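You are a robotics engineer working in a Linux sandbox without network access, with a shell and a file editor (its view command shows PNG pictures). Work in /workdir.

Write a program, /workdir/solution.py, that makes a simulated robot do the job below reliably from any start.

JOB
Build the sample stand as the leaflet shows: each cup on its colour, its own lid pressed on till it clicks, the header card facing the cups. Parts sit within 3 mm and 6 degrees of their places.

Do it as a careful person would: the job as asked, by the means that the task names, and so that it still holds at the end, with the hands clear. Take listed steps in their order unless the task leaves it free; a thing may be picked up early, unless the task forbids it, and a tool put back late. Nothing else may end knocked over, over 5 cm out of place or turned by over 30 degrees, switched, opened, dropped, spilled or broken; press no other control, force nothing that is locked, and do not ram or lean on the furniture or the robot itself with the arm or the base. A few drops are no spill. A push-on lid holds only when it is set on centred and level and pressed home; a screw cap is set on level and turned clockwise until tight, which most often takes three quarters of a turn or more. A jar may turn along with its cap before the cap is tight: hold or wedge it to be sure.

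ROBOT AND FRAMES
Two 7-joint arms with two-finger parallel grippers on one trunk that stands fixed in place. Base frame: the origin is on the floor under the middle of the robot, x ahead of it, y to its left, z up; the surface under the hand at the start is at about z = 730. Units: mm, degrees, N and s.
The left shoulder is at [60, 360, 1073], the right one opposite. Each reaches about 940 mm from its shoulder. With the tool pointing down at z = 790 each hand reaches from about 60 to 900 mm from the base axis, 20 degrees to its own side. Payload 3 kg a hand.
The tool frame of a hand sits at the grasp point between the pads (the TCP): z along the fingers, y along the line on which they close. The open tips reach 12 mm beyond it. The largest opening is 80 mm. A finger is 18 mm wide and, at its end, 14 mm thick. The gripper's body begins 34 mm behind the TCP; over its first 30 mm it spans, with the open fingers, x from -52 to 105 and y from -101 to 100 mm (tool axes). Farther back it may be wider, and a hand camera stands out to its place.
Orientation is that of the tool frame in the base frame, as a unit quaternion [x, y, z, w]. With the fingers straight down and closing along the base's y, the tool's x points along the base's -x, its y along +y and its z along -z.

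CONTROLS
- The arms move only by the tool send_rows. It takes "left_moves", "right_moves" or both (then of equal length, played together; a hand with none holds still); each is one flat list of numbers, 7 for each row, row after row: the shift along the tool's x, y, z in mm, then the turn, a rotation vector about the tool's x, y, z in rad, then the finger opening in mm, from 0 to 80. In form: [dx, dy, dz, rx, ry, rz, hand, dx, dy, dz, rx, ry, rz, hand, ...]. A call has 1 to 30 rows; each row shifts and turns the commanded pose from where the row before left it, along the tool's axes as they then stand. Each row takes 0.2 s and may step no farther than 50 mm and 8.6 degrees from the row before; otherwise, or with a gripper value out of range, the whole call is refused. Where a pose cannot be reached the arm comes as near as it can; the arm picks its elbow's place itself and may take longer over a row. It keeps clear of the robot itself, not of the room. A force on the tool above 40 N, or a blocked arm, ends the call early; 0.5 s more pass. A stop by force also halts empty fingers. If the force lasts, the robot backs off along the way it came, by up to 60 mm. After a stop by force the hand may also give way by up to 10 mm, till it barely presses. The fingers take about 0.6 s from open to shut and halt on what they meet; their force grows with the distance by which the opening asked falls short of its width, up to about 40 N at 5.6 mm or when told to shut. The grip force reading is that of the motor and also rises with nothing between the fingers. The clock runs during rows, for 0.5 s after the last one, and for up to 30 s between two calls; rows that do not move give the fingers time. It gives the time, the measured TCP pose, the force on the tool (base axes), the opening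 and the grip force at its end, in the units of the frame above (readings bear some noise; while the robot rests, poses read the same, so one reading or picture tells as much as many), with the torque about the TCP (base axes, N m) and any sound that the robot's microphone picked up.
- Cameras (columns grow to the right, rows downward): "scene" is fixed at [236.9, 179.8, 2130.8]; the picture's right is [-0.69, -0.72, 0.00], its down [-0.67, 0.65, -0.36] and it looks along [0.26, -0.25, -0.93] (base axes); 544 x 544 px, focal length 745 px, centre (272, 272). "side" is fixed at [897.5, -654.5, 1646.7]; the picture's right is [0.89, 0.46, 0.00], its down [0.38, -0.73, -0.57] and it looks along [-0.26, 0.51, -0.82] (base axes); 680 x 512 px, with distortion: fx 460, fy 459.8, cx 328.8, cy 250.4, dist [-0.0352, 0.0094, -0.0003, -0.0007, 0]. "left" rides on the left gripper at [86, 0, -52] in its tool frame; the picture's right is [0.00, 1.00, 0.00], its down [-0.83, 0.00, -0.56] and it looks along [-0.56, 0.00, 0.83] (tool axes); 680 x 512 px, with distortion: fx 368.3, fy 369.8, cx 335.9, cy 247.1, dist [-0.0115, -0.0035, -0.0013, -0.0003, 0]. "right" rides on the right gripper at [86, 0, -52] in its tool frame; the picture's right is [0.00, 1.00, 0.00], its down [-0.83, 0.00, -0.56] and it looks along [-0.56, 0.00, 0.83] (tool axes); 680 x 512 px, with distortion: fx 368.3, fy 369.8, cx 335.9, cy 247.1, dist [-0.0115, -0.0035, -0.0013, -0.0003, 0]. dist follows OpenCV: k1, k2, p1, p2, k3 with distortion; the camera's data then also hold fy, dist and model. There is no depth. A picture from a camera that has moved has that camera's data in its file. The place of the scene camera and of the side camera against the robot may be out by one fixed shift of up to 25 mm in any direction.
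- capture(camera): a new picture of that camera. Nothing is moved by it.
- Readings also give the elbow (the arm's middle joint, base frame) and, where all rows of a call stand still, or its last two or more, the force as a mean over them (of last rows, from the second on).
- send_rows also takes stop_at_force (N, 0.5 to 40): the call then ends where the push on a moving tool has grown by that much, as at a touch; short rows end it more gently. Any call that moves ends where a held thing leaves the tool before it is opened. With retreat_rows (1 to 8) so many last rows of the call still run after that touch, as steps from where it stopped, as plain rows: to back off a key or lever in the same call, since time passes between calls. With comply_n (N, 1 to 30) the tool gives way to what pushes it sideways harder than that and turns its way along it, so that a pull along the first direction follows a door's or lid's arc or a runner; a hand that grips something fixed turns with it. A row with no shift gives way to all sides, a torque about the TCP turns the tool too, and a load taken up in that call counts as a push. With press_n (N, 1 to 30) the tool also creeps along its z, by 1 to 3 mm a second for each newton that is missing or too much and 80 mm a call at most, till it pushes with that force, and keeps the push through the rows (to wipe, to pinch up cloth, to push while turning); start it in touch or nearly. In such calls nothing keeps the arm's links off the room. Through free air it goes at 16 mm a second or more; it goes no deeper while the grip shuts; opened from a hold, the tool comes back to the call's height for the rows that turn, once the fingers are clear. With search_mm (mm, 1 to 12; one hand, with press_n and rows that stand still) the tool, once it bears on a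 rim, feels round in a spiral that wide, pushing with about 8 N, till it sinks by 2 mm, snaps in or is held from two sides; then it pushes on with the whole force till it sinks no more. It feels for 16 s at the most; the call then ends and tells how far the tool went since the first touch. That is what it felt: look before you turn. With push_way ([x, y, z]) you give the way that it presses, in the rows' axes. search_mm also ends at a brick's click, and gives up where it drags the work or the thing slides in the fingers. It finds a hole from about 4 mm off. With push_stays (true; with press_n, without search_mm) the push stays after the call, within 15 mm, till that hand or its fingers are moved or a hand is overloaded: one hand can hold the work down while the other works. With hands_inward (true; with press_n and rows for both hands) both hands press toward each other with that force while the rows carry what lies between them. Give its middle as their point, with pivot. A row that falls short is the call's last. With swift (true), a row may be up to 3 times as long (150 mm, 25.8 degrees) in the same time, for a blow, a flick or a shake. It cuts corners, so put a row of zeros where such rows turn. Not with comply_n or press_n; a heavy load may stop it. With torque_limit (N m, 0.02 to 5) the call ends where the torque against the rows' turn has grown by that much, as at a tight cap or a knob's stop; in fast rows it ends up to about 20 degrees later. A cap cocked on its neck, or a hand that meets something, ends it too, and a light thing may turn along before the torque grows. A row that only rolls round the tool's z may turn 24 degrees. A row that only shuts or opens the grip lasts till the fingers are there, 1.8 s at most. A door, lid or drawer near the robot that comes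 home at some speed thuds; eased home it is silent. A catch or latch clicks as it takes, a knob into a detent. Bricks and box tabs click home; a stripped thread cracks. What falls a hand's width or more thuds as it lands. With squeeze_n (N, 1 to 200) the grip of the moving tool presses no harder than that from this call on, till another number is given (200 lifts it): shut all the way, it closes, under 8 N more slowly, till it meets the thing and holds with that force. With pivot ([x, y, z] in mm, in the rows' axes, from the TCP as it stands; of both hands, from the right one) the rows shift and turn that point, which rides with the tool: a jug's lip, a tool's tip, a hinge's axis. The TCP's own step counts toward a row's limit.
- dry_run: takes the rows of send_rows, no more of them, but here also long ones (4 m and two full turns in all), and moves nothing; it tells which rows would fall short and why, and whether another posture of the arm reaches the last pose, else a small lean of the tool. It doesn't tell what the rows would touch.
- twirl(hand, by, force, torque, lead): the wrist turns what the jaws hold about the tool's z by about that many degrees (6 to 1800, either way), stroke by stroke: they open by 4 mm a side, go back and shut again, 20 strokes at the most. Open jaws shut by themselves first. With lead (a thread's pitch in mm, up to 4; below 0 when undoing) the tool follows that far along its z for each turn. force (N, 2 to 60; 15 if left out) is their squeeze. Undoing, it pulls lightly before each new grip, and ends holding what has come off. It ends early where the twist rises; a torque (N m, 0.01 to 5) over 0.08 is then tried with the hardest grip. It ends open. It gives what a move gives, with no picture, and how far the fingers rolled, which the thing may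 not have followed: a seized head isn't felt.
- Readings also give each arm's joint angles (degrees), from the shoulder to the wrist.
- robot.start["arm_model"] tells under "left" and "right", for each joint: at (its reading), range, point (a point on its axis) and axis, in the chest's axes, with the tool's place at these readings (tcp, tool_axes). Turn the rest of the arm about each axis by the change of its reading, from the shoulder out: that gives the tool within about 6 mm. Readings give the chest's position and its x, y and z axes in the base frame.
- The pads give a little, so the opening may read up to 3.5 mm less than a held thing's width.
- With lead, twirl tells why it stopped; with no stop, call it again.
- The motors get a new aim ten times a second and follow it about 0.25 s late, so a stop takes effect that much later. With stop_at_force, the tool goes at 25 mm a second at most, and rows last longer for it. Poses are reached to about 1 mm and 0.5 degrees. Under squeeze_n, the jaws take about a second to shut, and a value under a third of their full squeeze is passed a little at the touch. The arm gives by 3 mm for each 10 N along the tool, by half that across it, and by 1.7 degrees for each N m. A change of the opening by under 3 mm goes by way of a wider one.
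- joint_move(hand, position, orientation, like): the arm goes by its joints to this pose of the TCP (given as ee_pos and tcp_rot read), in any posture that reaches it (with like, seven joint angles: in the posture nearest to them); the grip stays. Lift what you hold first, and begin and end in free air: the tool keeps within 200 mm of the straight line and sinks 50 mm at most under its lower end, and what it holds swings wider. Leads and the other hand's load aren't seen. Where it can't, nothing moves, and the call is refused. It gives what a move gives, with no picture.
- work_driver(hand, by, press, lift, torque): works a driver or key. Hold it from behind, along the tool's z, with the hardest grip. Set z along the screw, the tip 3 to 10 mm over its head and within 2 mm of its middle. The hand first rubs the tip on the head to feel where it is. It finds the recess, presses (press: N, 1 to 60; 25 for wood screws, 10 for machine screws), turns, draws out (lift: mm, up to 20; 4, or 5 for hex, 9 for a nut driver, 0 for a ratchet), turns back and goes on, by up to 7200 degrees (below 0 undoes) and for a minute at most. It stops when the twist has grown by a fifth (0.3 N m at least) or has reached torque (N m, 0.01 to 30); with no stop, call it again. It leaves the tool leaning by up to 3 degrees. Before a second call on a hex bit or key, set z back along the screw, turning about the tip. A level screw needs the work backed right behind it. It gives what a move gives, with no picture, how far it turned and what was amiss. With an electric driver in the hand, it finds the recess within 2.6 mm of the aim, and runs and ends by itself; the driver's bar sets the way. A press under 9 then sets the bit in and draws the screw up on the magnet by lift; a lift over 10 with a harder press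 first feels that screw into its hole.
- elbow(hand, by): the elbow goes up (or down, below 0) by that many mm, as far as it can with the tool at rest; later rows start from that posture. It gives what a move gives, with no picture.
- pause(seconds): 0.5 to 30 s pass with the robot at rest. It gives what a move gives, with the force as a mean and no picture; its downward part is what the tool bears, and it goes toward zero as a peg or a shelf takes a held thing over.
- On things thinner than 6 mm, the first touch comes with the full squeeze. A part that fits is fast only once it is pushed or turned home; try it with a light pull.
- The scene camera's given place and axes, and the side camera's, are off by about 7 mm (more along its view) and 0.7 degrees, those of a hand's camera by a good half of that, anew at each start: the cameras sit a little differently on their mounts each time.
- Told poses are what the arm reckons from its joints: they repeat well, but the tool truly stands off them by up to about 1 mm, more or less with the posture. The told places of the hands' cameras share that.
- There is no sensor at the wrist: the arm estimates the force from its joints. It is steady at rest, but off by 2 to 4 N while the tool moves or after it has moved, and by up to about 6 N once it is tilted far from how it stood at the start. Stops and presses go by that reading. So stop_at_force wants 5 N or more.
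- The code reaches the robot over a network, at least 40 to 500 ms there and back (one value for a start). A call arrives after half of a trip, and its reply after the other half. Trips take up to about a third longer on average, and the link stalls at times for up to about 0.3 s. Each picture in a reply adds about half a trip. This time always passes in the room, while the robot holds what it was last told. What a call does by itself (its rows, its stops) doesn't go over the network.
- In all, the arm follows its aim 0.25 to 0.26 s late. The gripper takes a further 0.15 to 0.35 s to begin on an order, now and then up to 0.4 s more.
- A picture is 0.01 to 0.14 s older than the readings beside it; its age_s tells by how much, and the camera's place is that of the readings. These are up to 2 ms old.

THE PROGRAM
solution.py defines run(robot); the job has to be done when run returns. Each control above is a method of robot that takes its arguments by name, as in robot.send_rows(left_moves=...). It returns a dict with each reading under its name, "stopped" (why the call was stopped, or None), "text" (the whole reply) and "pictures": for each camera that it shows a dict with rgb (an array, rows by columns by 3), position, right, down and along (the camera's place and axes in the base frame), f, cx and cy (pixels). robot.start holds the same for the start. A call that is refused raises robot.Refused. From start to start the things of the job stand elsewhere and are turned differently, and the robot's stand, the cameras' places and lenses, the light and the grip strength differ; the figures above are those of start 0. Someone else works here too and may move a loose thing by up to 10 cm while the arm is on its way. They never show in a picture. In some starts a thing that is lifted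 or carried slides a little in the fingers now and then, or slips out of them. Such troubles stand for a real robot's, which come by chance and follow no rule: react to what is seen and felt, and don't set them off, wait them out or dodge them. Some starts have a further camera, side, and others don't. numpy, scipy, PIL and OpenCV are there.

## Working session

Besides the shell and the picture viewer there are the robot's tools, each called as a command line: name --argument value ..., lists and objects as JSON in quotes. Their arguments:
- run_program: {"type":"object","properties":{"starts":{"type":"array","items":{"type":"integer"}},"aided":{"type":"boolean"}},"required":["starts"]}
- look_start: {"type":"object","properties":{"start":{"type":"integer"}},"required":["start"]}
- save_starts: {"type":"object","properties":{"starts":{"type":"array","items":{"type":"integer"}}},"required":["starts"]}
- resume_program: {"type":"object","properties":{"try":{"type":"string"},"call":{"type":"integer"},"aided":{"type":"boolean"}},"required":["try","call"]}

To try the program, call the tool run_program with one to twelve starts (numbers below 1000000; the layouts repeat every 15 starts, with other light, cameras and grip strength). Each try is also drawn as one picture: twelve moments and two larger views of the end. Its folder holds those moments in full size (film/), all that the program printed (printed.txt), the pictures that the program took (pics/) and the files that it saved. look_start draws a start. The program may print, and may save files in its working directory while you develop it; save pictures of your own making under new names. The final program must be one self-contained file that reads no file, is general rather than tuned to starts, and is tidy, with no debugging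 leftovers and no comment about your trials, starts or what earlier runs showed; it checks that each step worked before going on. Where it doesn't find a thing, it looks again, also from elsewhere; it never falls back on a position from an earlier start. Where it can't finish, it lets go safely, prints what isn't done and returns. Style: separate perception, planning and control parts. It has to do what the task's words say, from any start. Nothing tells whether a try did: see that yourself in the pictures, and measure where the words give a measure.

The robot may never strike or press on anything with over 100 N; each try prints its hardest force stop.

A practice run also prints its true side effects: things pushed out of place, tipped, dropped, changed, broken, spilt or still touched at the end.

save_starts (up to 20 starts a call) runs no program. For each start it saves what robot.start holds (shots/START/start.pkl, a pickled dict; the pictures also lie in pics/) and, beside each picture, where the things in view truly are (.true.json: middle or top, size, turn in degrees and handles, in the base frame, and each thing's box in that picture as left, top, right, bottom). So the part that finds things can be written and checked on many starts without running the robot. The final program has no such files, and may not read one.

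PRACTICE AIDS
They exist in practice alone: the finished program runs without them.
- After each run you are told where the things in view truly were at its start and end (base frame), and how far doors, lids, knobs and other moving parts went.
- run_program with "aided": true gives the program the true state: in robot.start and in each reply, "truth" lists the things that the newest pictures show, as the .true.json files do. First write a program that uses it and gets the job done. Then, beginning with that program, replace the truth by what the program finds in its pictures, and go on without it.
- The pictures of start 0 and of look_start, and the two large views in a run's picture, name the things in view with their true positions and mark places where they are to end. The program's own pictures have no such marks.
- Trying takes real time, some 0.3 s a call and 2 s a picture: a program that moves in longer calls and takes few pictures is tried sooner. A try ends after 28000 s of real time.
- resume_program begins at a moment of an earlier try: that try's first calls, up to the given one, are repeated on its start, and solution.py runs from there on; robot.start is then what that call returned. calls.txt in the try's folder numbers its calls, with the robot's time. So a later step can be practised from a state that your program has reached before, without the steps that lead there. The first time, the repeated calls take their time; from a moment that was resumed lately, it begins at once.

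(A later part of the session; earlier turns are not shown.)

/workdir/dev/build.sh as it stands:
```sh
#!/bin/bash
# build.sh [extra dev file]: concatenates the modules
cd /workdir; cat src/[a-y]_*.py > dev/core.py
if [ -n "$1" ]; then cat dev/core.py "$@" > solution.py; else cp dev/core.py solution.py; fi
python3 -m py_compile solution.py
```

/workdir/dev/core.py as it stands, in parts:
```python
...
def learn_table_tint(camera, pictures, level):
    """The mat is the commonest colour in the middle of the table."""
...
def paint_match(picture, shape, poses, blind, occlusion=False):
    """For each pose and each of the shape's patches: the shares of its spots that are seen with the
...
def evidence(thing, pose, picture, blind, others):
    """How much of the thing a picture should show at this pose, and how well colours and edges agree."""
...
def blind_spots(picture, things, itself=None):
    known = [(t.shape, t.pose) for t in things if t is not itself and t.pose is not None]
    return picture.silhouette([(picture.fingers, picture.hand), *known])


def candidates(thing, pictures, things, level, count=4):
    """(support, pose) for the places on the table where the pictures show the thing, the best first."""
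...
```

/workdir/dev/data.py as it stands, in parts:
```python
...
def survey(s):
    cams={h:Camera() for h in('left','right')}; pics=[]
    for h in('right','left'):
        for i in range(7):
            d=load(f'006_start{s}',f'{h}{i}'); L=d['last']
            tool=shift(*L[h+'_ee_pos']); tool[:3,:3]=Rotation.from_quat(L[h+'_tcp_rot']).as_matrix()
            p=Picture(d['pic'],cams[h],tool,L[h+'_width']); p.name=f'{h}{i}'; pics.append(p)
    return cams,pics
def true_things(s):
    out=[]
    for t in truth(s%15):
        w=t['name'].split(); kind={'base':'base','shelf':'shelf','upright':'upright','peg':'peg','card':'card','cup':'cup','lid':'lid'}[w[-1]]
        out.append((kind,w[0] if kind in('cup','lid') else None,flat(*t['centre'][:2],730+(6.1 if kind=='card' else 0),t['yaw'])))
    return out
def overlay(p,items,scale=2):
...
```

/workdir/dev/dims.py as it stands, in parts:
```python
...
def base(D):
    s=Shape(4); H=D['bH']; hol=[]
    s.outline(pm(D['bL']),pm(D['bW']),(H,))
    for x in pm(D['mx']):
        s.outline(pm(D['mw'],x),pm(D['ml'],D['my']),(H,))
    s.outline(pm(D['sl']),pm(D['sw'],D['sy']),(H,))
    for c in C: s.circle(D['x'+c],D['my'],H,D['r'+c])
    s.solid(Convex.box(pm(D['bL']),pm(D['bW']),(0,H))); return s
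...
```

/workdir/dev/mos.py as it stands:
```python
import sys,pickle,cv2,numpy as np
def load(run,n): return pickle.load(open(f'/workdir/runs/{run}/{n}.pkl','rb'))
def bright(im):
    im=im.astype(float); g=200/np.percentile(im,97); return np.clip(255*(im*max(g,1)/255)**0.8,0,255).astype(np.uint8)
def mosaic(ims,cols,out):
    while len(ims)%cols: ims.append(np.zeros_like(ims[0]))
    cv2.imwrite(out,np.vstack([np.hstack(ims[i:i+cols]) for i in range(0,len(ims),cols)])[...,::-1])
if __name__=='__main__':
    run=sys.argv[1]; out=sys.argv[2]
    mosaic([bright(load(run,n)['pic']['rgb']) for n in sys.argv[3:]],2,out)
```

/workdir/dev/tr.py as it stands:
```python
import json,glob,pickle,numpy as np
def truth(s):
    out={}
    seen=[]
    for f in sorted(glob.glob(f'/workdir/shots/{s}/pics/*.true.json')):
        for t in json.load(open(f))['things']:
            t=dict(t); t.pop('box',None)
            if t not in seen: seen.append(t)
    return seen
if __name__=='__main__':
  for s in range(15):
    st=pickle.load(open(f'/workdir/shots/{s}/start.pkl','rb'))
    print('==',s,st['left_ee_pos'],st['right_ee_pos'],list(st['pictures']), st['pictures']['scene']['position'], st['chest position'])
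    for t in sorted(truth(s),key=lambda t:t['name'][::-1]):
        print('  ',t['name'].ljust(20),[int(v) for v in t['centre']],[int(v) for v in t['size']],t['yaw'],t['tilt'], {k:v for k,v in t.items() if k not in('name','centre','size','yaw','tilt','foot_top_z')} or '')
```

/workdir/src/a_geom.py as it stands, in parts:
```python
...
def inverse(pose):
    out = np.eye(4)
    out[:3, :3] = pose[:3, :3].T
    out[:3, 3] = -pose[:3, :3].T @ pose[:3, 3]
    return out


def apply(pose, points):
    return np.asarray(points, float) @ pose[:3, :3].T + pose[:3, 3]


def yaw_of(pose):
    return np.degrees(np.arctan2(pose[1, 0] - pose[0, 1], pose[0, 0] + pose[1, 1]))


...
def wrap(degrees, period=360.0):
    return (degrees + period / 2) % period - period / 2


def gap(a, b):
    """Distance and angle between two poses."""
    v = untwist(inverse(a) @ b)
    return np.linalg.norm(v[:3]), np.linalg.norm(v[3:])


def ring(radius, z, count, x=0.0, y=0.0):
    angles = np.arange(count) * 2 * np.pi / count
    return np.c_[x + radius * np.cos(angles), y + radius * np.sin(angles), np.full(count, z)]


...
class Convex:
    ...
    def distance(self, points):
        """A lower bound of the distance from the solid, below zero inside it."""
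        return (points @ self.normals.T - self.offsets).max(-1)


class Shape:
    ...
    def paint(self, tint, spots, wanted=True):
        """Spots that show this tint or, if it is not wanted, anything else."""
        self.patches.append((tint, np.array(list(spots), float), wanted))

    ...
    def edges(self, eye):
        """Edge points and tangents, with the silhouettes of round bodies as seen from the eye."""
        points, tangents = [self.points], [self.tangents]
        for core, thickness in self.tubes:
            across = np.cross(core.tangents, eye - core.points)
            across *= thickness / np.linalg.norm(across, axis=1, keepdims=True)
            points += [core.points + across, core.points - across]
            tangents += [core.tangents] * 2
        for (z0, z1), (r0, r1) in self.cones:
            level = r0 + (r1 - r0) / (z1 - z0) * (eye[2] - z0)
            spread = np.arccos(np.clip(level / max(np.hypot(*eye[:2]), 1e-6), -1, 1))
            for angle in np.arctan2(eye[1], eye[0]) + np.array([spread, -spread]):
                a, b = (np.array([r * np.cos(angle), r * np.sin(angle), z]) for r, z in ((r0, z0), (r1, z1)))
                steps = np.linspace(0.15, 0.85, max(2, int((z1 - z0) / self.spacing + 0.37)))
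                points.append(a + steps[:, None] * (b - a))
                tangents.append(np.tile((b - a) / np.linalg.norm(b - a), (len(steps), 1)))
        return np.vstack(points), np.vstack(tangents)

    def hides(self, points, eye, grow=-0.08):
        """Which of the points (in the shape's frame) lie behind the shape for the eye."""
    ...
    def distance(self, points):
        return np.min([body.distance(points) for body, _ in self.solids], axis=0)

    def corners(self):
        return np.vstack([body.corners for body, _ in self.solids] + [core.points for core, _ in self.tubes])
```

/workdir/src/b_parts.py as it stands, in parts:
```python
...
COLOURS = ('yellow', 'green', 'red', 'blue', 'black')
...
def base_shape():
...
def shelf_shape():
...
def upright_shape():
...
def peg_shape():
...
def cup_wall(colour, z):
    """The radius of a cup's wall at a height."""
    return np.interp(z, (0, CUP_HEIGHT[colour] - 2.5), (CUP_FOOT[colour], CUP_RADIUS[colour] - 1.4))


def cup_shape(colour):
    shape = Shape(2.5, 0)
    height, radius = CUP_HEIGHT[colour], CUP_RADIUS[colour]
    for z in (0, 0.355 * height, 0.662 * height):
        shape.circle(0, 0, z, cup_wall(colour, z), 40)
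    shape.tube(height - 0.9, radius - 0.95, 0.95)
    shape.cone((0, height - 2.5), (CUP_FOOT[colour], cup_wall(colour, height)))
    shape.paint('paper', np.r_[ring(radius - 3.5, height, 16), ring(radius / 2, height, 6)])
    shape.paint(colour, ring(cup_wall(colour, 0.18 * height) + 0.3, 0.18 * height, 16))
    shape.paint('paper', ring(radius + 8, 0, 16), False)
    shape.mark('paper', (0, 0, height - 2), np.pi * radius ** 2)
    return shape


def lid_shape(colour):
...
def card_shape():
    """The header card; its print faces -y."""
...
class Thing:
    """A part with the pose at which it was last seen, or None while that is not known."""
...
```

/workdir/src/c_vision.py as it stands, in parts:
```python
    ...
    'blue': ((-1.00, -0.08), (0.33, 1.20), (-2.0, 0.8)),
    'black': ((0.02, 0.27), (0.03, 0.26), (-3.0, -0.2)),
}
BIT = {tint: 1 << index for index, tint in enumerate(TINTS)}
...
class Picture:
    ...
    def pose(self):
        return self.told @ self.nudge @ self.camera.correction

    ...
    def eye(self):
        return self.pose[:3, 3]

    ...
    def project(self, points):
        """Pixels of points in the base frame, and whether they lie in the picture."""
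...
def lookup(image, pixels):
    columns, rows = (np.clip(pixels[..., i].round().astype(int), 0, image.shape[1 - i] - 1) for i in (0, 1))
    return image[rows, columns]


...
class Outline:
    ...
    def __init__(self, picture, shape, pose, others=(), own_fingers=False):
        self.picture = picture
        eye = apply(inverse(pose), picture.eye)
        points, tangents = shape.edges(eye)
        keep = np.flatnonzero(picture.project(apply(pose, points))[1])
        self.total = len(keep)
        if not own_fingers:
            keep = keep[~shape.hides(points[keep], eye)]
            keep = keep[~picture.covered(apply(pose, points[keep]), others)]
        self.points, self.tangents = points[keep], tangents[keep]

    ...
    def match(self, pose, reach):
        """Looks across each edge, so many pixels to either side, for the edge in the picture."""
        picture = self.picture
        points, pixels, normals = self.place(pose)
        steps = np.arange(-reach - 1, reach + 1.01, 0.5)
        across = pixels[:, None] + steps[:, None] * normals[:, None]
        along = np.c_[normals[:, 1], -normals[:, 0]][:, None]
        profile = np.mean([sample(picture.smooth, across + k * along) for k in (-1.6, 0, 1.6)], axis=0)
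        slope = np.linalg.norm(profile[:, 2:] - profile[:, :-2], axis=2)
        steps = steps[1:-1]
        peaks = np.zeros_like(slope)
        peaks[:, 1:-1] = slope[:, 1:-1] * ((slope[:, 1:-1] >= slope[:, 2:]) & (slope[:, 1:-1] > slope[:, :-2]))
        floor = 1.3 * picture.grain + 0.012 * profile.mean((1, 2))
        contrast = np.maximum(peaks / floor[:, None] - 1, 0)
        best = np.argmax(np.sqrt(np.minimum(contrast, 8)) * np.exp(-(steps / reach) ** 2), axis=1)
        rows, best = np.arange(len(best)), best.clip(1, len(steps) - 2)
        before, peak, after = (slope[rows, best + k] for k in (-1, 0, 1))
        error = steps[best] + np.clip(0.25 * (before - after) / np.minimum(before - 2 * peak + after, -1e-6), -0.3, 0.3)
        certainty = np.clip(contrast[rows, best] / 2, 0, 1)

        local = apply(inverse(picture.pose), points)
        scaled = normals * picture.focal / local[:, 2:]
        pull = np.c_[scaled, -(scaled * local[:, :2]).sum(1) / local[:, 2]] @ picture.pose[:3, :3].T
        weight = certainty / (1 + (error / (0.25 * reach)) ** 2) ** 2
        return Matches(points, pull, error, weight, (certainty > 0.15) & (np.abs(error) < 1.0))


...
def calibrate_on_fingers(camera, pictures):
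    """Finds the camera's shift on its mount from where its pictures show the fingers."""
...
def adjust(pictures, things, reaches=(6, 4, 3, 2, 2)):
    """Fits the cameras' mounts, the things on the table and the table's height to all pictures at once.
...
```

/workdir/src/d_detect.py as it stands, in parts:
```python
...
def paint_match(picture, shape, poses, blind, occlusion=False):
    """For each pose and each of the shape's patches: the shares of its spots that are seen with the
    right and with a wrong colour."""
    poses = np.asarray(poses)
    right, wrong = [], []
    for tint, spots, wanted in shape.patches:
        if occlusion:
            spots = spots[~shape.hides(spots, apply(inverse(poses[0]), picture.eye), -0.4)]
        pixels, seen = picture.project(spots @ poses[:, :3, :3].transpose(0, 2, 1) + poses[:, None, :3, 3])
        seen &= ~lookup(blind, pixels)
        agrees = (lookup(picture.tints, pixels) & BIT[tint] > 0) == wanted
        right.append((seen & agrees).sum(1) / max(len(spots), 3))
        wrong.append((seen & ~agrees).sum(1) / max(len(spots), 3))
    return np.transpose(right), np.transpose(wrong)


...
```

```bash
cd /workdir/dev; cat > t2.py <<'E'
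from data import *
import time,sys
def kit():
    return [Thing('base',base_shape()),Thing('shelf',shelf_shape()),Thing('card',card_shape())]+[Thing('cup',cup_shape(c),c) for c in COLOURS]+[Thing('upright',upright_shape()) for _ in 'ab']+[Thing('lid',lid_shape(c),c) for c in COLOURS]+[Thing('peg',peg_shape()) for _ in 'ab']
def sup(shown): return sum(s*max(0,p-.5)*max(0,e-.3)/.35 for s,p,e in shown)
for s in eval(sys.argv[1]):
    cams,pics=survey(s); t=time.time()
    for c in cams.values():
        P=[p for p in pics if p.camera is c]; calibrate_on_fingers(c,P[:3]); learn_table_tint(c,P,730)
    things=kit(); base=things[0]; level=730
    base.pose=candidates(base,pics,[],730,1)[0][1]
    level+=adjust(pics,[base],(10,8,6,4,3,2)); print('==',s)
    for th in things[1:]:
        C=sorted(candidates(th,pics,things,level+(6.1 if th.kind=='card' else 0)),key=lambda c:-sup(c[0]))
        TT=[x[2] for x in true_things(s) if x[0]==th.kind and (x[1] or '')==th.colour]
        if not C: print(th,'NONE'); continue
        th.pose=C[0][1]
        def err(pose):
            if not TT: return pose[:2,3].round()
            T=min(TT,key=lambda T:gap(T,pose)[0]); d=gap(T,pose)[0]
            return (round(float(d),1),round(float(wrap(yaw_of(pose)-yaw_of(T),th.shape.period)),1) if th.shape.period else 0)
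        print(str(th)[:9],*[f'{err(p)} {sup(sh):.2f}' for sh,p in C[:3] if sup(sh)>0.02 or p is C[0][1]],end=' | ')
    print(round(time.time()-t,1))
    known=[t for t in things if t.pose is not None]
    level+=adjust(pics,known); print(round(level,2),round(time.time()-t,1))
    pickle.dump(dict(level=level,cams={h:c.correction for h,c in cams.items()},poses=[t.pose for t in things]),open(f'S{s}.pkl','wb'))
E
(python3 t2.py '[0,1,2,3,4]' > o1.txt &  python3 t2.py '[6,7,10,11,14]' > o2.txt; wait); cat o1.txt o2.txt
```

```text
== 0
shelf (1.3, 0.0) 3.14 (10.3, -180.0) 0.81 (147.4, 180.0) 0.33 | card (1.4, -0.4) 1.76 | yellow cu (0.9, 0) 0.15 | green cup (0.9, 0) 1.36 | red cup (2.3, 0) 0.20 | blue cup (1.4, 0) 1.34 | black cup (2.9, 0) 0.24 (405.9, 0) 0.23 | upright (1.3, 0.0) 2.86 (0.9, -0.9) 2.42 (253.8, -14.7) 0.14 | upright (0.9, -0.9) 2.42 (253.8, -14.7) 0.14 | yellow li (1.0, 0) 3.24 | green lid (1.4, 0) 2.04 (8.1, 0) 0.51 | red lid (1.2, 0) 3.11 | blue lid (0.9, 0) 2.85 | black lid [ 538. -461.] 1.47 | peg (0.9, 0.1) 3.75 (0.9, -0.0) 3.38 (408.8, -44.8) 0.05 | peg (0.9, -0.0) 3.38 (424.8, -21.1) 0.36 (408.8, -44.8) 0.05 | 17.0
729.61 19.0
== 1
shelf (0.6, 0.1) 3.07 (9.3, -179.9) 0.82 | card (0.5, 0.2) 1.33 | yellow cu (0.7, 0) 1.03 (970.1, 0) 0.18 | green cup (0.4, 0) 1.21 | red cup (0.7, 0) 0.88 | blue cup (0.3, 0) 0.72 | black cup (2.3, 0) 0.12 | upright (0.6, -0.4) 1.96 (0.4, 0.5) 1.80 | upright (0.4, 0.5) 1.80 (404.6, -30.8) 0.03 | yellow li (0.8, 0) 3.08 | green lid (0.5, 0) 3.31 | red lid (0.6, 0) 3.03 (443.4, 0) 0.11 (455.7, 0) 0.08 | blue lid (0.4, 0) 2.95 | black lid [ 761. -299.] 2.96 [955.  78.] 0.09 [ 667. -462.] 0.07 | peg (0.3, 0.2) 3.62 (0.7, 0.0) 3.35 (372.8, 10.8) 0.27 | peg (0.7, 0.0) 3.35 (339.4, 41.5) 0.27 (372.8, 10.8) 0.27 | 16.1
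729.63 17.8
== 2
shelf (1.3, 0.3) 2.63 (9.1, -179.7) 0.82 (65.4, 0.8) 0.08 | card (1.4, 0.3) 2.33 (34.9, 4.5) 0.04 | yellow cu (3.2, 0) 0.67 | green cup (1.9, 0) 1.21 | red cup (1.7, 0) 0.32 | blue cup (1.7, 0) 0.60 | black cup (1.9, 0) 1.05 | upright (1.5, 0.4) 2.45 (1.1, 0.8) 1.89 (533.3, -52.3) 0.11 | upright (1.1, 0.8) 1.89 (533.3, -52.3) 0.11 | yellow li (1.5, 0) 2.71 | green lid (1.1, 0) 1.43 (8.6, 0) 0.39 | red lid (1.5, 0) 2.70 | blue lid (1.3, 0) 2.48 | black lid [ 393. -225.] 2.09 [ 668. -461.] 0.10 [896.  33.] 0.03 | peg (1.2, 0.4) 3.74 (0.9, 0.3) 3.69 (547.5, -27.9) 0.58 | peg (0.9, 0.3) 3.69 (547.5, -27.9) 0.58 (456.2, 58.1) 0.50 | 17.6
729.32 19.3
== 3
shelf (0.6, -0.0) 2.75 (9.5, -180.0) 0.71 | card (0.4, -0.1) 1.84 | yellow cu (1.0, 0) 1.38 (375.5, 0) 0.14 | green cup (0.7, 0) 1.26 | red cup (0.9, 0) 1.38 | blue cup (0.5, 0) 1.06 | black cup (2.1, 0) 0.50 | upright (1.0, 0.1) 1.13 (0.7, 0.3) 0.90 (610.2, -79.3) 0.11 | upright (0.7, 0.3) 0.90 (610.2, -79.3) 0.11 | yellow li (0.7, 0) 2.84 | green lid (0.8, 0) 1.99 | red lid (0.6, 0) 1.46 | blue lid (1.0, 0) 3.08 | black lid [ 530. -289.] 2.79 | peg (0.6, -0.4) 3.62 (0.8, 0.2) 3.55 (627.1, -15.9) 0.37 | peg (0.8, 0.2) 3.55 (627.1, -15.9) 0.37 (298.6, -21.3) 0.36 | 16.2
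729.83 17.9
== 4
shelf (0.4, -0.4) 2.89 (8.6, 179.6) 0.73 | card (0.7, 0.4) 2.71 (22.1, 0.8) 0.31 | yellow cu (0.3, 0) 0.53 (655.7, 0) 0.10 | green cup (0.7, 0) 1.67 | red cup (0.2, 0) 1.10 | blue cup (0.4, 0) 0.81 | black cup (0.5, 0) 0.74 | upright (0.6, 0.2) 2.74 (0.3, 0.5) 2.21 (12.9, 88.9) 0.05 | upright (0.3, 0.5) 2.21 (12.9, 88.9) 0.05 | yellow li (0.7, 0) 3.37 | green lid (0.6, 0) 2.85 | red lid (0.5, 0) 2.20 | blue lid (0.1, 0) 2.59 | black lid [ 490. -386.] 2.27 | peg (0.8, -0.3) 2.53 (0.1, 0.2) 1.71 (363.7, -55.5) 0.49 | peg (0.1, 0.2) 1.71 (363.7, -55.5) 0.49 (791.2, 70.4) 0.06 | 16.8
729.85 19.0
== 6
shelf (1.1, 0.1) 2.78 (9.0, -179.9) 0.70 (64.4, 0.4) 0.45 | card (1.1, -0.2) 2.45 (13.4, -1.7) 0.20 | yellow cu (1.2, 0) 1.21 | green cup (1.1, 0) 1.10 | red cup (1.3, 0) 0.68 | blue cup (2.5, 0) 0.25 | black cup (2.3, 0) 0.33 | upright (1.0, -0.1) 2.20 (1.1, -0.3) 1.47 (395.4, 7.7) 0.24 | upright (1.1, -0.3) 1.47 (395.4, 7.7) 0.24 (11.4, 34.7) 0.10 | yellow li (1.0, 0) 3.03 (657.3, 0) 0.04 | green lid (1.5, 0) 2.47 | red lid (1.1, 0) 2.47 (554.4, 0) 0.09 | blue lid (1.5, 0) 3.19 | black lid [ 424. -351.] 1.98 [ 430. -344.] 0.27 [ 889. -172.] 0.04 | peg (1.5, -0.1) 2.76 (1.2, -1.1) 1.25 (427.7, 86.6) 0.41 | peg (1.2, -1.1) 1.25 (427.7, 86.6) 0.41 | 17.6
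729.26 20.0
== 7
shelf (1.0, -0.1) 2.27 (9.1, 179.9) 0.80 | card (2.1, 0.7) 1.78 | yellow cu (1.0, 0) 1.15 | green cup (1.1, 0) 1.66 | red cup (1.1, 0) 0.73 | blue cup (0.9, 0) 0.64 | black cup (1.4, 0) 0.35 (724.9, 0) 0.13 | upright (1.0, -0.4) 2.18 (0.9, 0.7) 1.97 (309.2, -65.6) 0.07 | upright (0.9, 0.7) 1.97 (309.2, -65.6) 0.07 | yellow li (1.8, 0) 0.86 | green lid (1.5, 0) 2.21 | red lid (1.7, 0) 2.71 (306.7, 0) 0.03 | blue lid (1.5, 0) 1.62 | black lid [ 743. -313.] 3.05 [914. 126.] 0.02 [ 660. -470.] 0.02 | peg (0.7, 0.4) 3.55 (2.0, -1.0) 0.86 (378.1, -19.3) 0.39 | peg (2.0, -1.0) 0.86 (378.1, -19.3) 0.39 (412.9, -11.7) 0.34 | 17.7
729.19 20.1
== 10
shelf (0.9, 0.2) 2.09 (10.0, -179.8) 0.43 | card (1.4, 0.4) 1.18 (7.2, 0.6) 0.37 | yellow cu (0.7, 0) 0.35 | green cup (0.5, 0) 0.79 | red cup (0.1, 0) 1.22 | blue cup (1.4, 0) 1.07 | black cup (2.5, 0) 0.13 (660.9, 0) 0.05 | upright (1.3, -0.1) 2.33 (0.8, -0.1) 1.02 (163.5, 5.5) 0.20 | upright (0.8, -0.1) 1.02 (163.5, 5.5) 0.20 | yellow li (0.9, 0) 2.49 | green lid (0.8, 0) 1.47 | red lid (0.6, 0) 1.02 (214.9, 0) 0.12 (227.5, 0) 0.04 | blue lid (0.5, 0) 3.08 | black lid [ 431. -334.] 2.19 [ 671. -463.] 0.12 | peg (0.9, -0.4) 2.70 (0.9, 0.6) 2.67 (142.1, 68.1) 0.44 | peg (0.9, 0.6) 2.67 (142.1, 68.1) 0.44 (195.1, -32.9) 0.33 | 16.7
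729.71 18.9
== 11
shelf (0.5, -0.1) 2.70 (8.6, 179.9) 0.64 | card (0.7, 0.2) 2.55 | yellow cu (0.6, 0) 0.97 | green cup (0.6, 0) 1.39 | red cup (0.6, 0) 0.86 | blue cup (0.5, 0) 0.44 | black cup (0.6, 0) 0.43 (632.0, 0) 0.18 | upright (0.9, 0.1) 3.15 (0.9, 0.1) 2.19 (449.3, 1.9) 0.18 | upright (0.9, 0.1) 2.19 (449.3, 1.9) 0.18 | yellow li (0.5, 0) 3.15 | green lid (0.5, 0) 1.87 | red lid (1.5, 0) 1.01 | blue lid (0.5, 0) 2.37 | black lid [ 734. -291.] 3.05 [947.  60.] 0.03 | peg (0.8, 0.3) 3.34 (0.6, -0.2) 2.39 (144.8, 80.0) 0.43 | peg (0.6, -0.2) 2.39 (144.8, 80.0) 0.43 (147.8, -28.2) 0.33 | 15.6
729.49 18.0
== 14
shelf (0.3, -0.4) 2.98 (8.6, 179.7) 0.78 | card (0.5, 0.0) 0.66 (3.9, 7.9) 0.09 | yellow cu (0.6, 0) 0.14 | green cup (0.3, 0) 1.10 | red cup (0.3, 0) 0.31 | blue cup (0.5, 0) 1.12 | black cup (2.5, 0) 0.30 | upright (0.7, 0.1) 2.58 (0.9, -0.1) 1.99 (182.3, 48.3) 0.13 | upright (0.9, -0.1) 1.99 (182.3, 48.3) 0.13 | yellow li (0.5, 0) 2.98 (766.5, 0) 0.09 | green lid (0.8, 0) 2.95 | red lid (0.3, 0) 2.97 (706.5, 0) 0.04 | blue lid (1.7, 0) 2.48 | black lid [ 530. -397.] 2.02 [888.  68.] 0.04 [918. 116.] 0.03 | peg (0.8, 0.4) 3.89 (0.5, -0.7) 3.69 (185.1, -13.2) 0.33 | peg (0.5, -0.7) 3.69 (190.0, -22.7) 0.58 (185.1, -13.2) 0.33 | 16.5
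729.83 18.4
```

```bash
cd /workdir/dev; cat >> data.py <<'E'
def kit():
    return [Thing('base',base_shape()),Thing('shelf',shelf_shape()),Thing('card',card_shape())]+[Thing('cup',cup_shape(c),c) for c in COLOURS]+[Thing('upright',upright_shape()) for _ in 'ab']+[Thing('lid',lid_shape(c),c) for c in COLOURS]+[Thing('peg',peg_shape()) for _ in 'ab']
def solved(s):
    cams,pics=survey(s); S=pickle.load(open(f'/workdir/dev/S{s}.pkl','rb')); things=kit()
    for h,c in cams.items(): c.correction=S['cams'][h]; learn_table_tint(c,[p for p in pics if p.camera is c],730)
    for t,p in zip(things,S['poses']): t.pose=p
    return cams,pics,things,S['level']
def crop(p,shape,pose,others=(),size=60,scale=3,spots=True):
    im=overlay(p,[(shape,pose,others)],scale)
    if spots:
      for tint,sp,w in shape.patches:
        sp=sp[~shape.hides(sp,apply(inverse(pose),p.eye),-.4)]; u,_=p.project(apply(pose,sp)); ok=(lookup(p.tints,u)&BIT[tint]>0)==w
        for q,o in zip(u,ok): cv2.drawMarker(im,tuple(((q+.5)*scale).astype(int)),(0,255,0) if o else (255,0,255),cv2.MARKER_CROSS,6)
    c=(p.project(apply(pose,shape.corners().mean(0)))[0]*scale).astype(int); n=size*scale
    im=cv2.copyMakeBorder(im,n,n,n,n,0); c=np.clip(c,0,np.array(im.shape[1::-1])-2*n); return im[c[1]:c[1]+2*n,c[0]:c[0]+2*n].copy()
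E
cat > t3.py <<'E'
from data import *
ims=[]
for s,k in ((0,3),(0,5),(0,7),(1,7),(14,3)):
    cams,pics,things,level=solved(s); th=things[k]
    oth=[(t.shape,t.pose) for t in things if t is not th]
    V=sorted([p for p in pics if p.project(th.middle)[1]],key=lambda p:np.linalg.norm(p.eye-th.middle))[:5]
    for p in V:
        b=blind_spots(p,things,th); r,w=paint_match(p,th.shape,[th.pose],b,True); print(s,th,p.name,r[0],w[0],np.array(evidence(th,th.pose,p,b,oth)))
        ims.append(crop(p,th.shape,th.pose,oth,55))
    while len(ims)%5: ims.append(ims[0]*0)
mosaic(ims,5,'a.png')
E
python3 t3.py
```

```text
0 yellow cup left6 [1.   0.   0.83] [0.   1.   0.17] [1.   0.31 0.71]
0 yellow cup left5 [1.  0.5 1. ] [0.  0.5 0. ] [1.   0.67 0.94]
0 yellow cup left2 [1.   0.14 1.  ] [0.   0.86 0.  ] [1.   0.43 0.69]
0 yellow cup left3 [1.  0.5 1. ] [0.  0.5 0. ] [1.   0.67 0.89]
0 yellow cup left4 [1.   0.44 1.  ] [0.   0.56 0.  ] [1.   0.63 0.85]
0 red cup left1 [1.   0.   0.91] [0.   1.   0.09] [1.   0.32 0.5 ]
0 red cup left5 [1.   0.62 1.  ] [0.   0.38 0.  ] [1.   0.75 0.77]
0 red cup left0 [1.   0.44 0.92] [0.   0.56 0.08] [1.   0.62 0.56]
0 red cup left6 [1.   0.56 0.92] [0.   0.44 0.08] [1.   0.69 0.8 ]
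0 red cup right6 [0. 0. 0.] [0. 0. 0.] [0. 0. 0.]
0 black cup left6 [0.91 0.43 0.91] [0.   0.57 0.09] [0.97 0.6  0.43]
0 black cup left2 [1.   0.17 0.82] [0.   0.83 0.18] [1.   0.41 0.61]
0 black cup right2 [0.73 0.44 0.91] [0.   0.56 0.  ] [0.88 0.63 0.45]
0 black cup left5 [0.45 0.5  1.  ] [0.  0.5 0. ] [0.82 0.67 0.72]
0 black cup right6 [0.27 0.5  0.75] [0.  0.5 0. ] [0.67 0.67 0.37]
1 black cup left1 [1.  0.5 1. ] [0.  0.5 0. ] [1.   0.67 0.43]
1 black cup left0 [0.5  0.25 1.  ] [0.   0.75 0.  ] [0.83 0.5  0.39]
1 black cup left5 [1.   0.44 1.  ] [0.   0.56 0.  ] [1.   0.63 0.44]
1 black cup left6 [1.   0.22 1.  ] [0.   0.78 0.  ] [1.   0.48 0.51]
1 black cup right6 [0.14 0.   0.  ] [0. 0. 0.] [0. 0. 0.]
14 yellow cup left5 [1.   0.25 0.92] [0.   0.75 0.08] [1.   0.49 0.86]
14 yellow cup left3 [0.77 0.12 0.5 ] [0.  0.5 0. ] [0.63 0.47 0.86]
14 yellow cup left2 [0.86 0.25 0.58] [0.  0.5 0. ] [0.73 0.56 0.92]
14 yellow cup left6 [1.   0.33 0.92] [0.   0.67 0.08] [1.   0.54 0.85]
14 yellow cup left0 [1.   0.56 1.  ] [0.   0.44 0.  ] [1.  0.7 0.9]
```

View /workdir/dev/a.png

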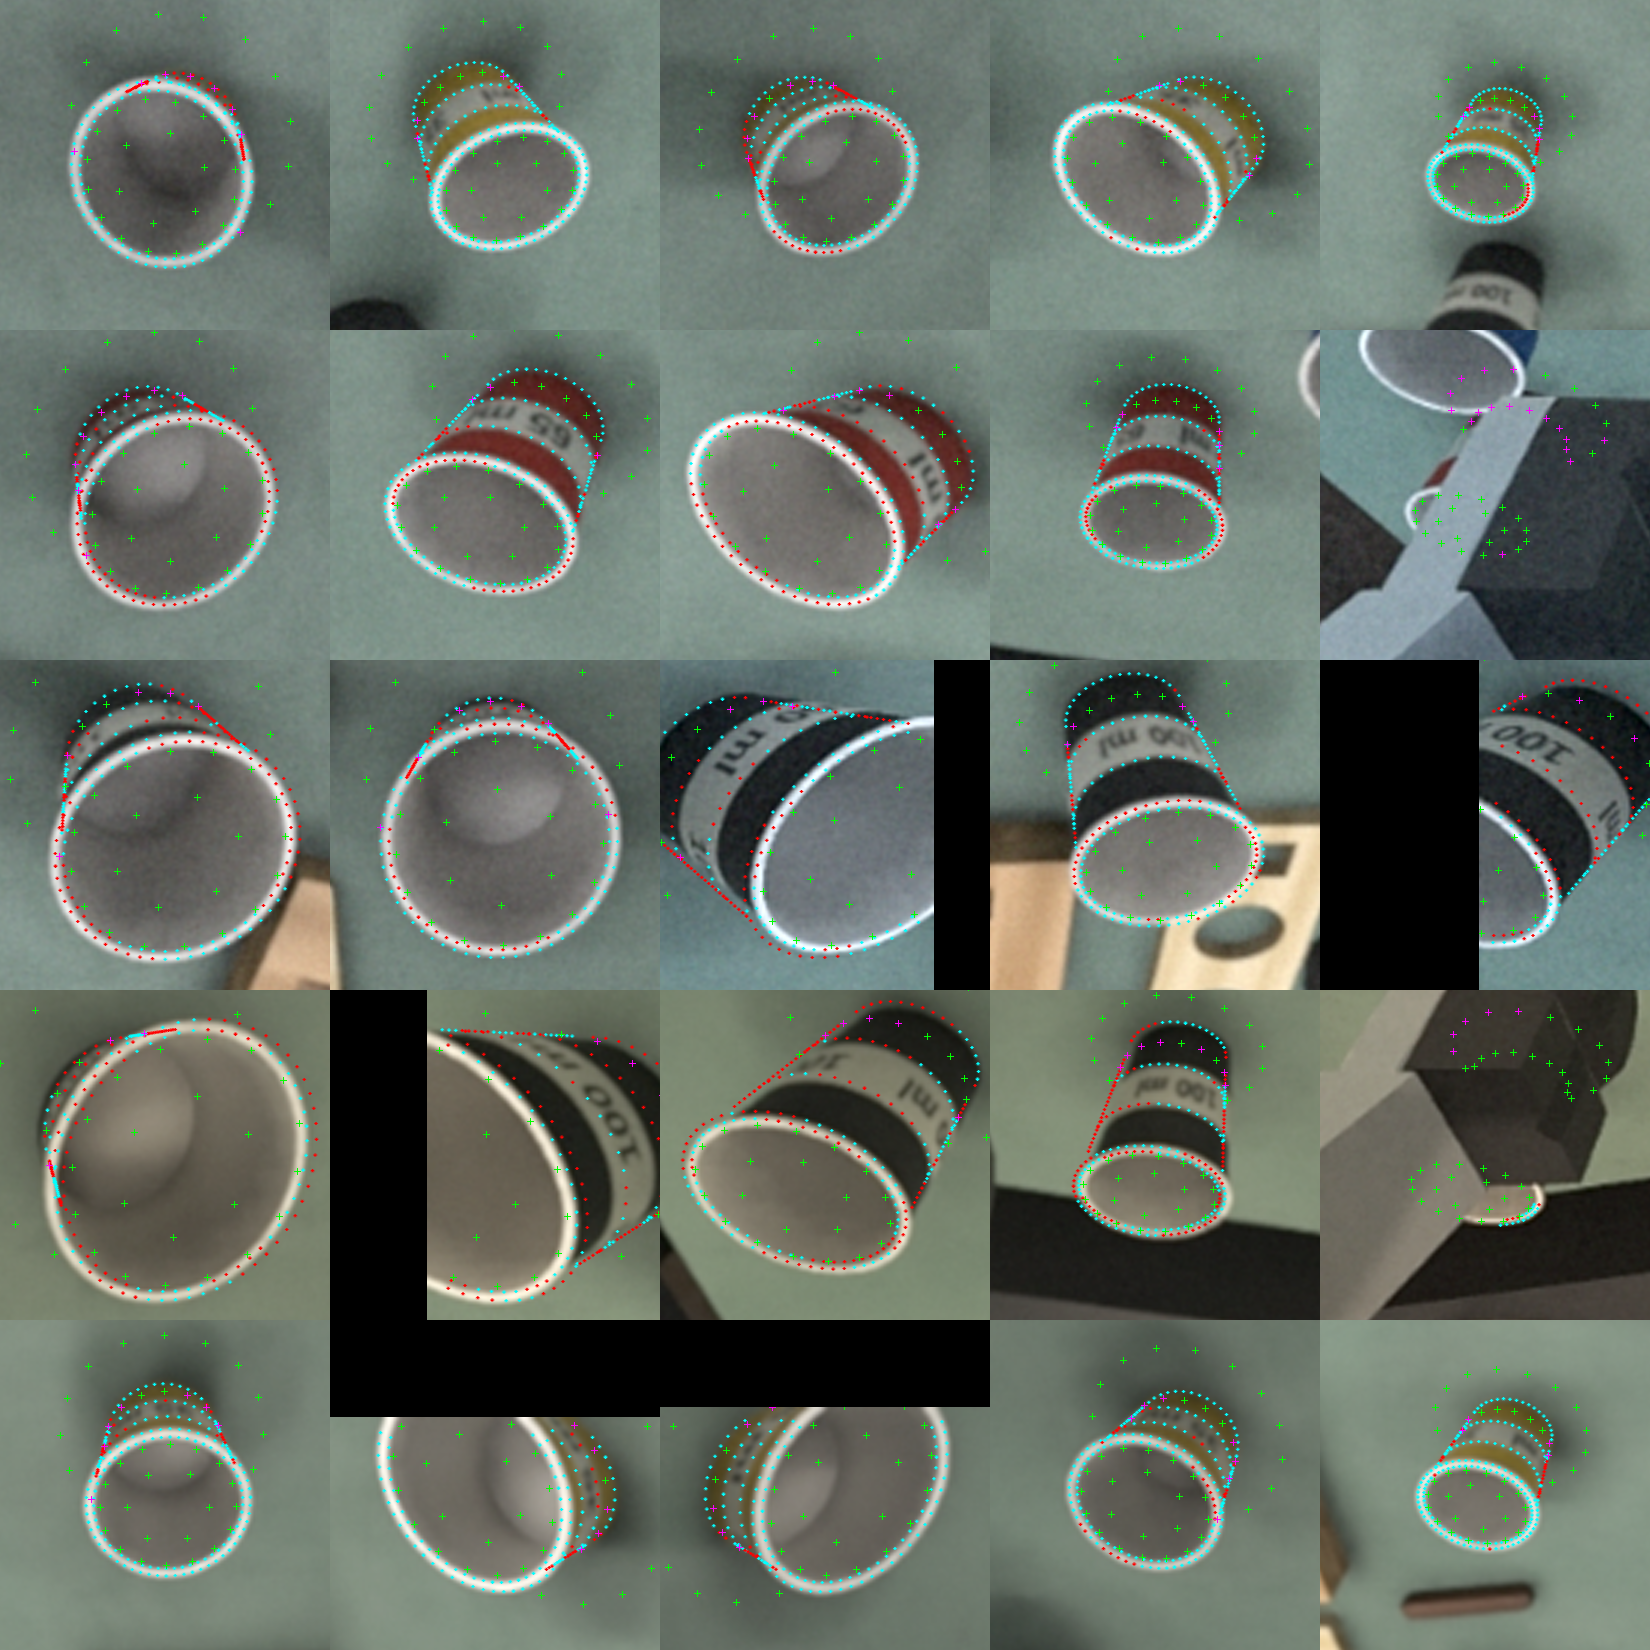

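```bash
cd /workdir; python3 - <<'E'
p='src/a_geom.py'; s=open(p).read()
s=s.replace('''        """Edge points and tangents, with the silhouettes of round bodies as seen from the eye."""
        points, tangents = [self.points], [self.tangents]
''','''        """Edge points and tangents, with the silhouettes of round bodies as seen from the eye, and which
        of them belong to a rim: those run so that the bright rim is always on the same side."""
        points, tangents = [self.points], [self.tangents]
''').replace('''            tangents += [core.tangents] * 2
''','''            tangents += [core.tangents, -core.tangents]
        first, last = len(self.points), sum(map(len, points))
''').replace('''        return np.vstack(points), np.vstack(tangents)

    def hides''','''        index = np.arange(sum(map(len, points)))
        return np.vstack(points), np.vstack(tangents), (index >= first) & (index < last)

    def faces(self, points, eye):
        """Which points on or by the shape the eye sees, and not at a grazing angle."""
        rays = (eye - points) / np.linalg.norm(eye - points, axis=1, keepdims=True)
        return ~self.hides(points, eye, -0.4) & (self.distance(points + 6 * rays) > 2.2)

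    def hides''')
open(p,'w').write(s)
p='src/c_vision.py'; s=open(p).read()
s=s.replace("points, tangents = shape.edges(eye)","points, tangents, rims = shape.edges(eye)").replace("self.points, self.tangents = points[keep], tangents[keep]","self.points, self.tangents, self.rims = points[keep], tangents[keep], rims[keep]")
s=s.replace('''        slope = np.linalg.norm(profile[:, 2:] - profile[:, :-2], axis=2)
''','''        change = profile[:, 2:] - profile[:, :-2]
        slope = np.linalg.norm(change, axis=2) * ~(self.rims[:, None] & (change.sum(2) < 0))
''').replace("        self.total = len(keep)\n","")
open(p,'w').write(s)
p='src/d_detect.py'; s=open(p).read()
s=s.replace("spots = spots[~shape.hides(spots, apply(inverse(poses[0]), picture.eye), -0.4)]","spots = spots[shape.faces(spots, apply(inverse(poses[0]), picture.eye))]")
open(p,'w').write(s)
p='src/c_vision.py'; s=open(p).read()
s=s.replace("'black': ((0.02, 0.27), (0.03, 0.26), (-3.0, -0.2)),","'black': ((0.02, 0.27), (0.03, 0.26), (-3.0, -0.2)),\n    'ink': ((-0.15, 0.27), (-0.15, 0.30), (-3.5, -1.05)),")
open(p,'w').write(s)
p='src/b_parts.py'; s=open(p).read()
s=s.replace("shape.paint(colour, ring(cup_wall(colour, 0.18 * height) + 0.3, 0.18 * height, 16))","shape.paint('ink' if colour == 'black' else colour, ring(cup_wall(colour, 0.18 * height), 0.18 * height, 24))")
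open(p,'w').write(s)
E
dev/build.sh; cd dev; python3 t3.py; cat > t4.py <<'E'
from data import *
ims=[]
for s in (0,2,4,10,14):
    cams,pics,things,level=solved(s)
    for th in (things[-1],things[9],things[14]):
      th.pose=None
      for sh,pose in candidates(th,pics,things,level):
        print(s,th,pose[:2,3].round(),sh[sh[:,0]>0].ravel())
E
python3 t4.py
```

```text
0 yellow cup left6 [1.   0.   0.83] [0.   0.   0.17] [0.67 0.88 0.11]
0 yellow cup left5 [1. 1. 1.] [0. 0. 0.] [1.   1.   0.39]
0 yellow cup left2 [1. 0. 1.] [0. 0. 0.] [0.67 1.   0.23]
0 yellow cup left3 [1. 1. 1.] [0. 0. 0.] [1.   1.   0.37]
0 yellow cup left4 [1.   0.86 1.  ] [0.   0.14 0.  ] [1.   0.9  0.36]
0 red cup left1 [1.   0.   0.91] [0.   0.   0.09] [0.67 0.93 0.27]
0 red cup left5 [1. 1. 1.] [0. 0. 0.] [1.   1.   0.38]
0 red cup left0 [1.   1.   0.92] [0.   0.   0.08] [1.   0.94 0.27]
0 red cup left6 [1.   1.   0.92] [0.   0.   0.08] [1.   0.95 0.39]
0 red cup right6 [0. 0. 0.] [0. 0. 0.] [0. 0. 0.]
0 black cup left6 [0.91 0.   0.91] [0.   0.   0.09] [0.64 0.93 0.21]
0 black cup left2 [1.   0.   0.82] [0.   0.   0.18] [0.67 0.86 0.23]
0 black cup right2 [0.73 1.   0.91] [0. 0. 0.] [0.88 1.   0.29]
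0 black cup left5 [0.45 1.   1.  ] [0. 0. 0.] [0.82 1.   0.38]
0 black cup right6 [0.27 1.   0.75] [0. 0. 0.] [0.67 1.   0.27]
1 black cup left1 [1. 0. 1.] [0. 0. 0.] [0.67 1.   0.32]
1 black cup left0 [0.5 1.  1. ] [0. 0. 0.] [0.83 1.   0.35]
1 black cup left5 [1. 1. 1.] [0. 0. 0.] [1.   1.   0.24]
1 black cup left6 [1.   0.88 1.  ] [0.   0.12 0.  ] [1.   0.92 0.28]
1 black cup right6 [0.14 0.   0.  ] [0. 0. 0.] [0. 0. 0.]
14 yellow cup left5 [1.   0.   0.92] [0.   0.   0.08] [0.67 0.94 0.29]
14 yellow cup left3 [0.77 0.   0.5 ] [0. 0. 0.] [0.42 1.   0.26]
14 yellow cup left2 [0.86 0.   0.58] [0. 0. 0.] [0.48 1.   0.33]
14 yellow cup left6 [1.   1.   0.92] [0.   0.   0.08] [1.   0.94 0.36]
14 yellow cup left0 [1. 1. 1.] [0. 0. 0.] [1.   1.   0.35]
0 peg [ 715. -371.] [0.72 1.   0.97 1.   1.   0.95 1.   1.   0.6  1.   1.   0.93]
0 peg [490. 318.] [1.   0.63 0.11 1.   0.49 0.14 1.   0.92 0.22 0.36 1.   0.16]
0 peg [858.  33.] [1.   0.67 0.4  1.   0.5  0.16 1.   0.62 0.36 0.93 0.67 0.36]
0 peg [892.  41.] [1.   0.88 0.42 1.   0.78 0.59]
0 upright [776. 226.] [1.   1.   0.86 0.92 1.   0.87 1.   0.88 0.84 1.   0.84 0.94]
0 upright [ 916. -388.] [0.49 1.   0.31 0.5  0.89 0.23 0.5  0.88 0.24 0.5  0.89 0.22]
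0 upright [ 906. -386.] [0.71 0.81 0.17 0.56 0.56 0.18 0.55 0.55 0.26 0.5  0.55 0.27]
0 upright [ 891. -369.] [0.75 0.31 0.28 0.68 0.33 0.27]
0 black lid [ 538. -461.] [1.   0.97 0.87 0.8  1.   0.83 0.47 1.   0.81]
0 black lid [ 534. -452.] [1.   0.82 0.35 0.32 1.   0.2  0.83 0.71 0.33 0.58 0.86 0.42]
0 black lid [490. 348.] [0.87 0.83 0.19 0.41 1.   0.07]
0 black lid [416. 334.] [1.   0.65 0.07]
2 peg [418.  80.] [1.   1.   0.78 1.   1.   0.59 1.   1.   0.98 1.   1.   0.91]
2 peg [ 935. -580.] [0.74 0.86 0.67 1.   0.79 0.68]
2 peg [852. 234.] [0.42 1.   0.54 1.   0.92 0.24 1.   1.   0.56 1.   0.81 0.62]
2 peg [853. 206.] [1.   0.75 0.29 0.84 0.87 0.37 1.   0.8  0.49 1.   0.62 0.45]
2 upright [468. 208.] [0.92 1.   0.89 0.92 0.69 0.69 1.   1.   0.87 0.92 1.   0.68]
2 upright [ 830. -226.] [0.72 1.   0.56]
2 upright [ 782. -211.] [0.75 0.44 0.25 0.75 0.33 0.15 0.88 0.48 0.39 0.6  0.47 0.34]
2 upright [ 768. -228.] [0.92 0.31 0.24 0.96 0.31 0.23 0.7  0.33 0.12]
2 black lid [ 393. -225.] [1.   0.8  0.68 1.   1.   0.42 1.   1.   0.58 1.   1.   0.88]
2 black lid [ 667. -459.] [1.   0.35 0.23 1.   0.4  0.28 1.   0.69 0.28 1.   0.56 0.39]
2 black lid [897.  36.] [1.   0.45 0.44 1.   0.45 0.44 0.34 1.   0.4 ]
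4 peg [ 915. -295.] [1.   1.   0.96 0.75 1.   1.  ]
4 peg [494. 431.] [1.   0.89 0.35 0.78 1.   0.13 1.   1.   0.33 0.72 0.46 0.01]
4 peg [891. 122.] [1.   0.85 0.6  1.   0.75 0.58]
4 peg [ 864. -218.] [1.   0.75 0.27]
4 upright [769.  56.] [0.48 1.   0.88 0.37 1.   0.72 1.   1.   0.86 0.92 1.   0.98]
4 upright [ 817. -339.] [0.73 0.69 0.18 0.54 0.89 0.31 0.5  0.85 0.29 0.5  0.89 0.3 ]
4 upright [771.  70.] [0.58 0.33 0.17 0.92 0.3  0.42 0.5  0.61 0.46 0.71 0.61 0.3 ]
4 upright [ 809. -305.] [0.75 0.3  0.29 0.75 0.29 0.36]
4 black lid [ 491. -386.] [0.42 0.5  0.76 1.   1.   0.86 1.   0.97 0.88 1.   1.   0.85]
4 black lid [455. 412.] [1.   0.47 0.07 1.   0.25 0.3 ]
4 black lid [954. -31.] [0.39 0.25 0.25 1.   0.42 0.4 ]
4 black lid [866. 609.] [0.52 0.66 0.34]
10 peg [765. 144.] [1.   1.   0.88 1.   1.   0.97 1.   1.   0.98]
10 peg [869. 247.] [1.   0.42 0.36 1.   0.85 0.44 1.   0.92 0.48]
10 peg [932. 234.] [1.   0.96 0.73]
10 peg [883. 108.] [1.   0.62 0.6  1.   0.38 0.02 1.   0.67 0.27 0.73 0.65 0.58]
10 upright [671. 348.] [0.75 1.   0.91 0.75 1.   0.77 0.92 1.   0.86 1.   0.88 0.9 ]
10 upright [ 854. -247.] [0.66 1.   0.56 0.5  0.75 0.3  0.5  0.88 0.29]
10 upright [ 833. -216.] [0.75 0.33 0.32 0.75 0.3  0.33 0.75 0.33 0.45]
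10 upright [ 853. -197.] [0.5  0.71 0.24 0.41 0.81 0.31 0.5  0.81 0.26 0.64 0.33 0.24]
10 black lid [ 431. -334.] [1.   0.56 0.67 1.   0.9  0.83 1.   1.   0.83 1.   1.   0.75]
10 black lid [ 670. -463.] [1.   0.62 0.44 1.   0.52 0.37 0.41 1.   0.27]
10 black lid [918. -53.] [0.75 0.62 0.34 1.   0.57 0.22 0.64 0.83 0.17 1.   0.45 0.33]
10 black lid [946.  86.] [0.73 0.25 0.04 0.32 1.   0.14 1.   0.52 0.44]
14 peg [665. 225.] [1.   1.   0.96 1.   1.   0.98 1.   1.   0.92 1.   1.   0.97]
14 peg [493. 424.] [1.   0.76 0.35 0.53 0.25 0.11 1.   0.75 0.54]
14 peg [671. 422.] [0.93 0.72 0.38 0.74 0.45 0.1  0.83 0.81 0.46]
14 peg [847. 255.] [0.61 0.91 0.44 1.   0.51 0.4  1.   0.88 0.37 1.   0.67 0.49]
14 upright [724. 229.] [0.53 0.84 0.73 1.   1.   0.88 0.92 0.69 0.9  1.   1.   0.87]
14 upright [ 921. -258.] [0.46 0.58 0.25 0.45 1.   0.32 0.5  0.89 0.21 0.5  0.88 0.29]
14 upright [ 946. -273.] [0.82 0.9  0.51]
14 upright [849.  22.] [0.67 0.33 0.37]
14 black lid [ 530. -397.] [1.   1.   0.77 1.   1.   0.78 1.   1.   0.84]
14 black lid [887.  68.] [1.   0.42 0.29 1.   0.42 0.28 0.32 1.   0.41]
14 black lid [918. 116.] [1.   0.56 0.45]
14 black lid [852. 603.] [1.   0.51 0.13 0.55 0.65 0.16]
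```

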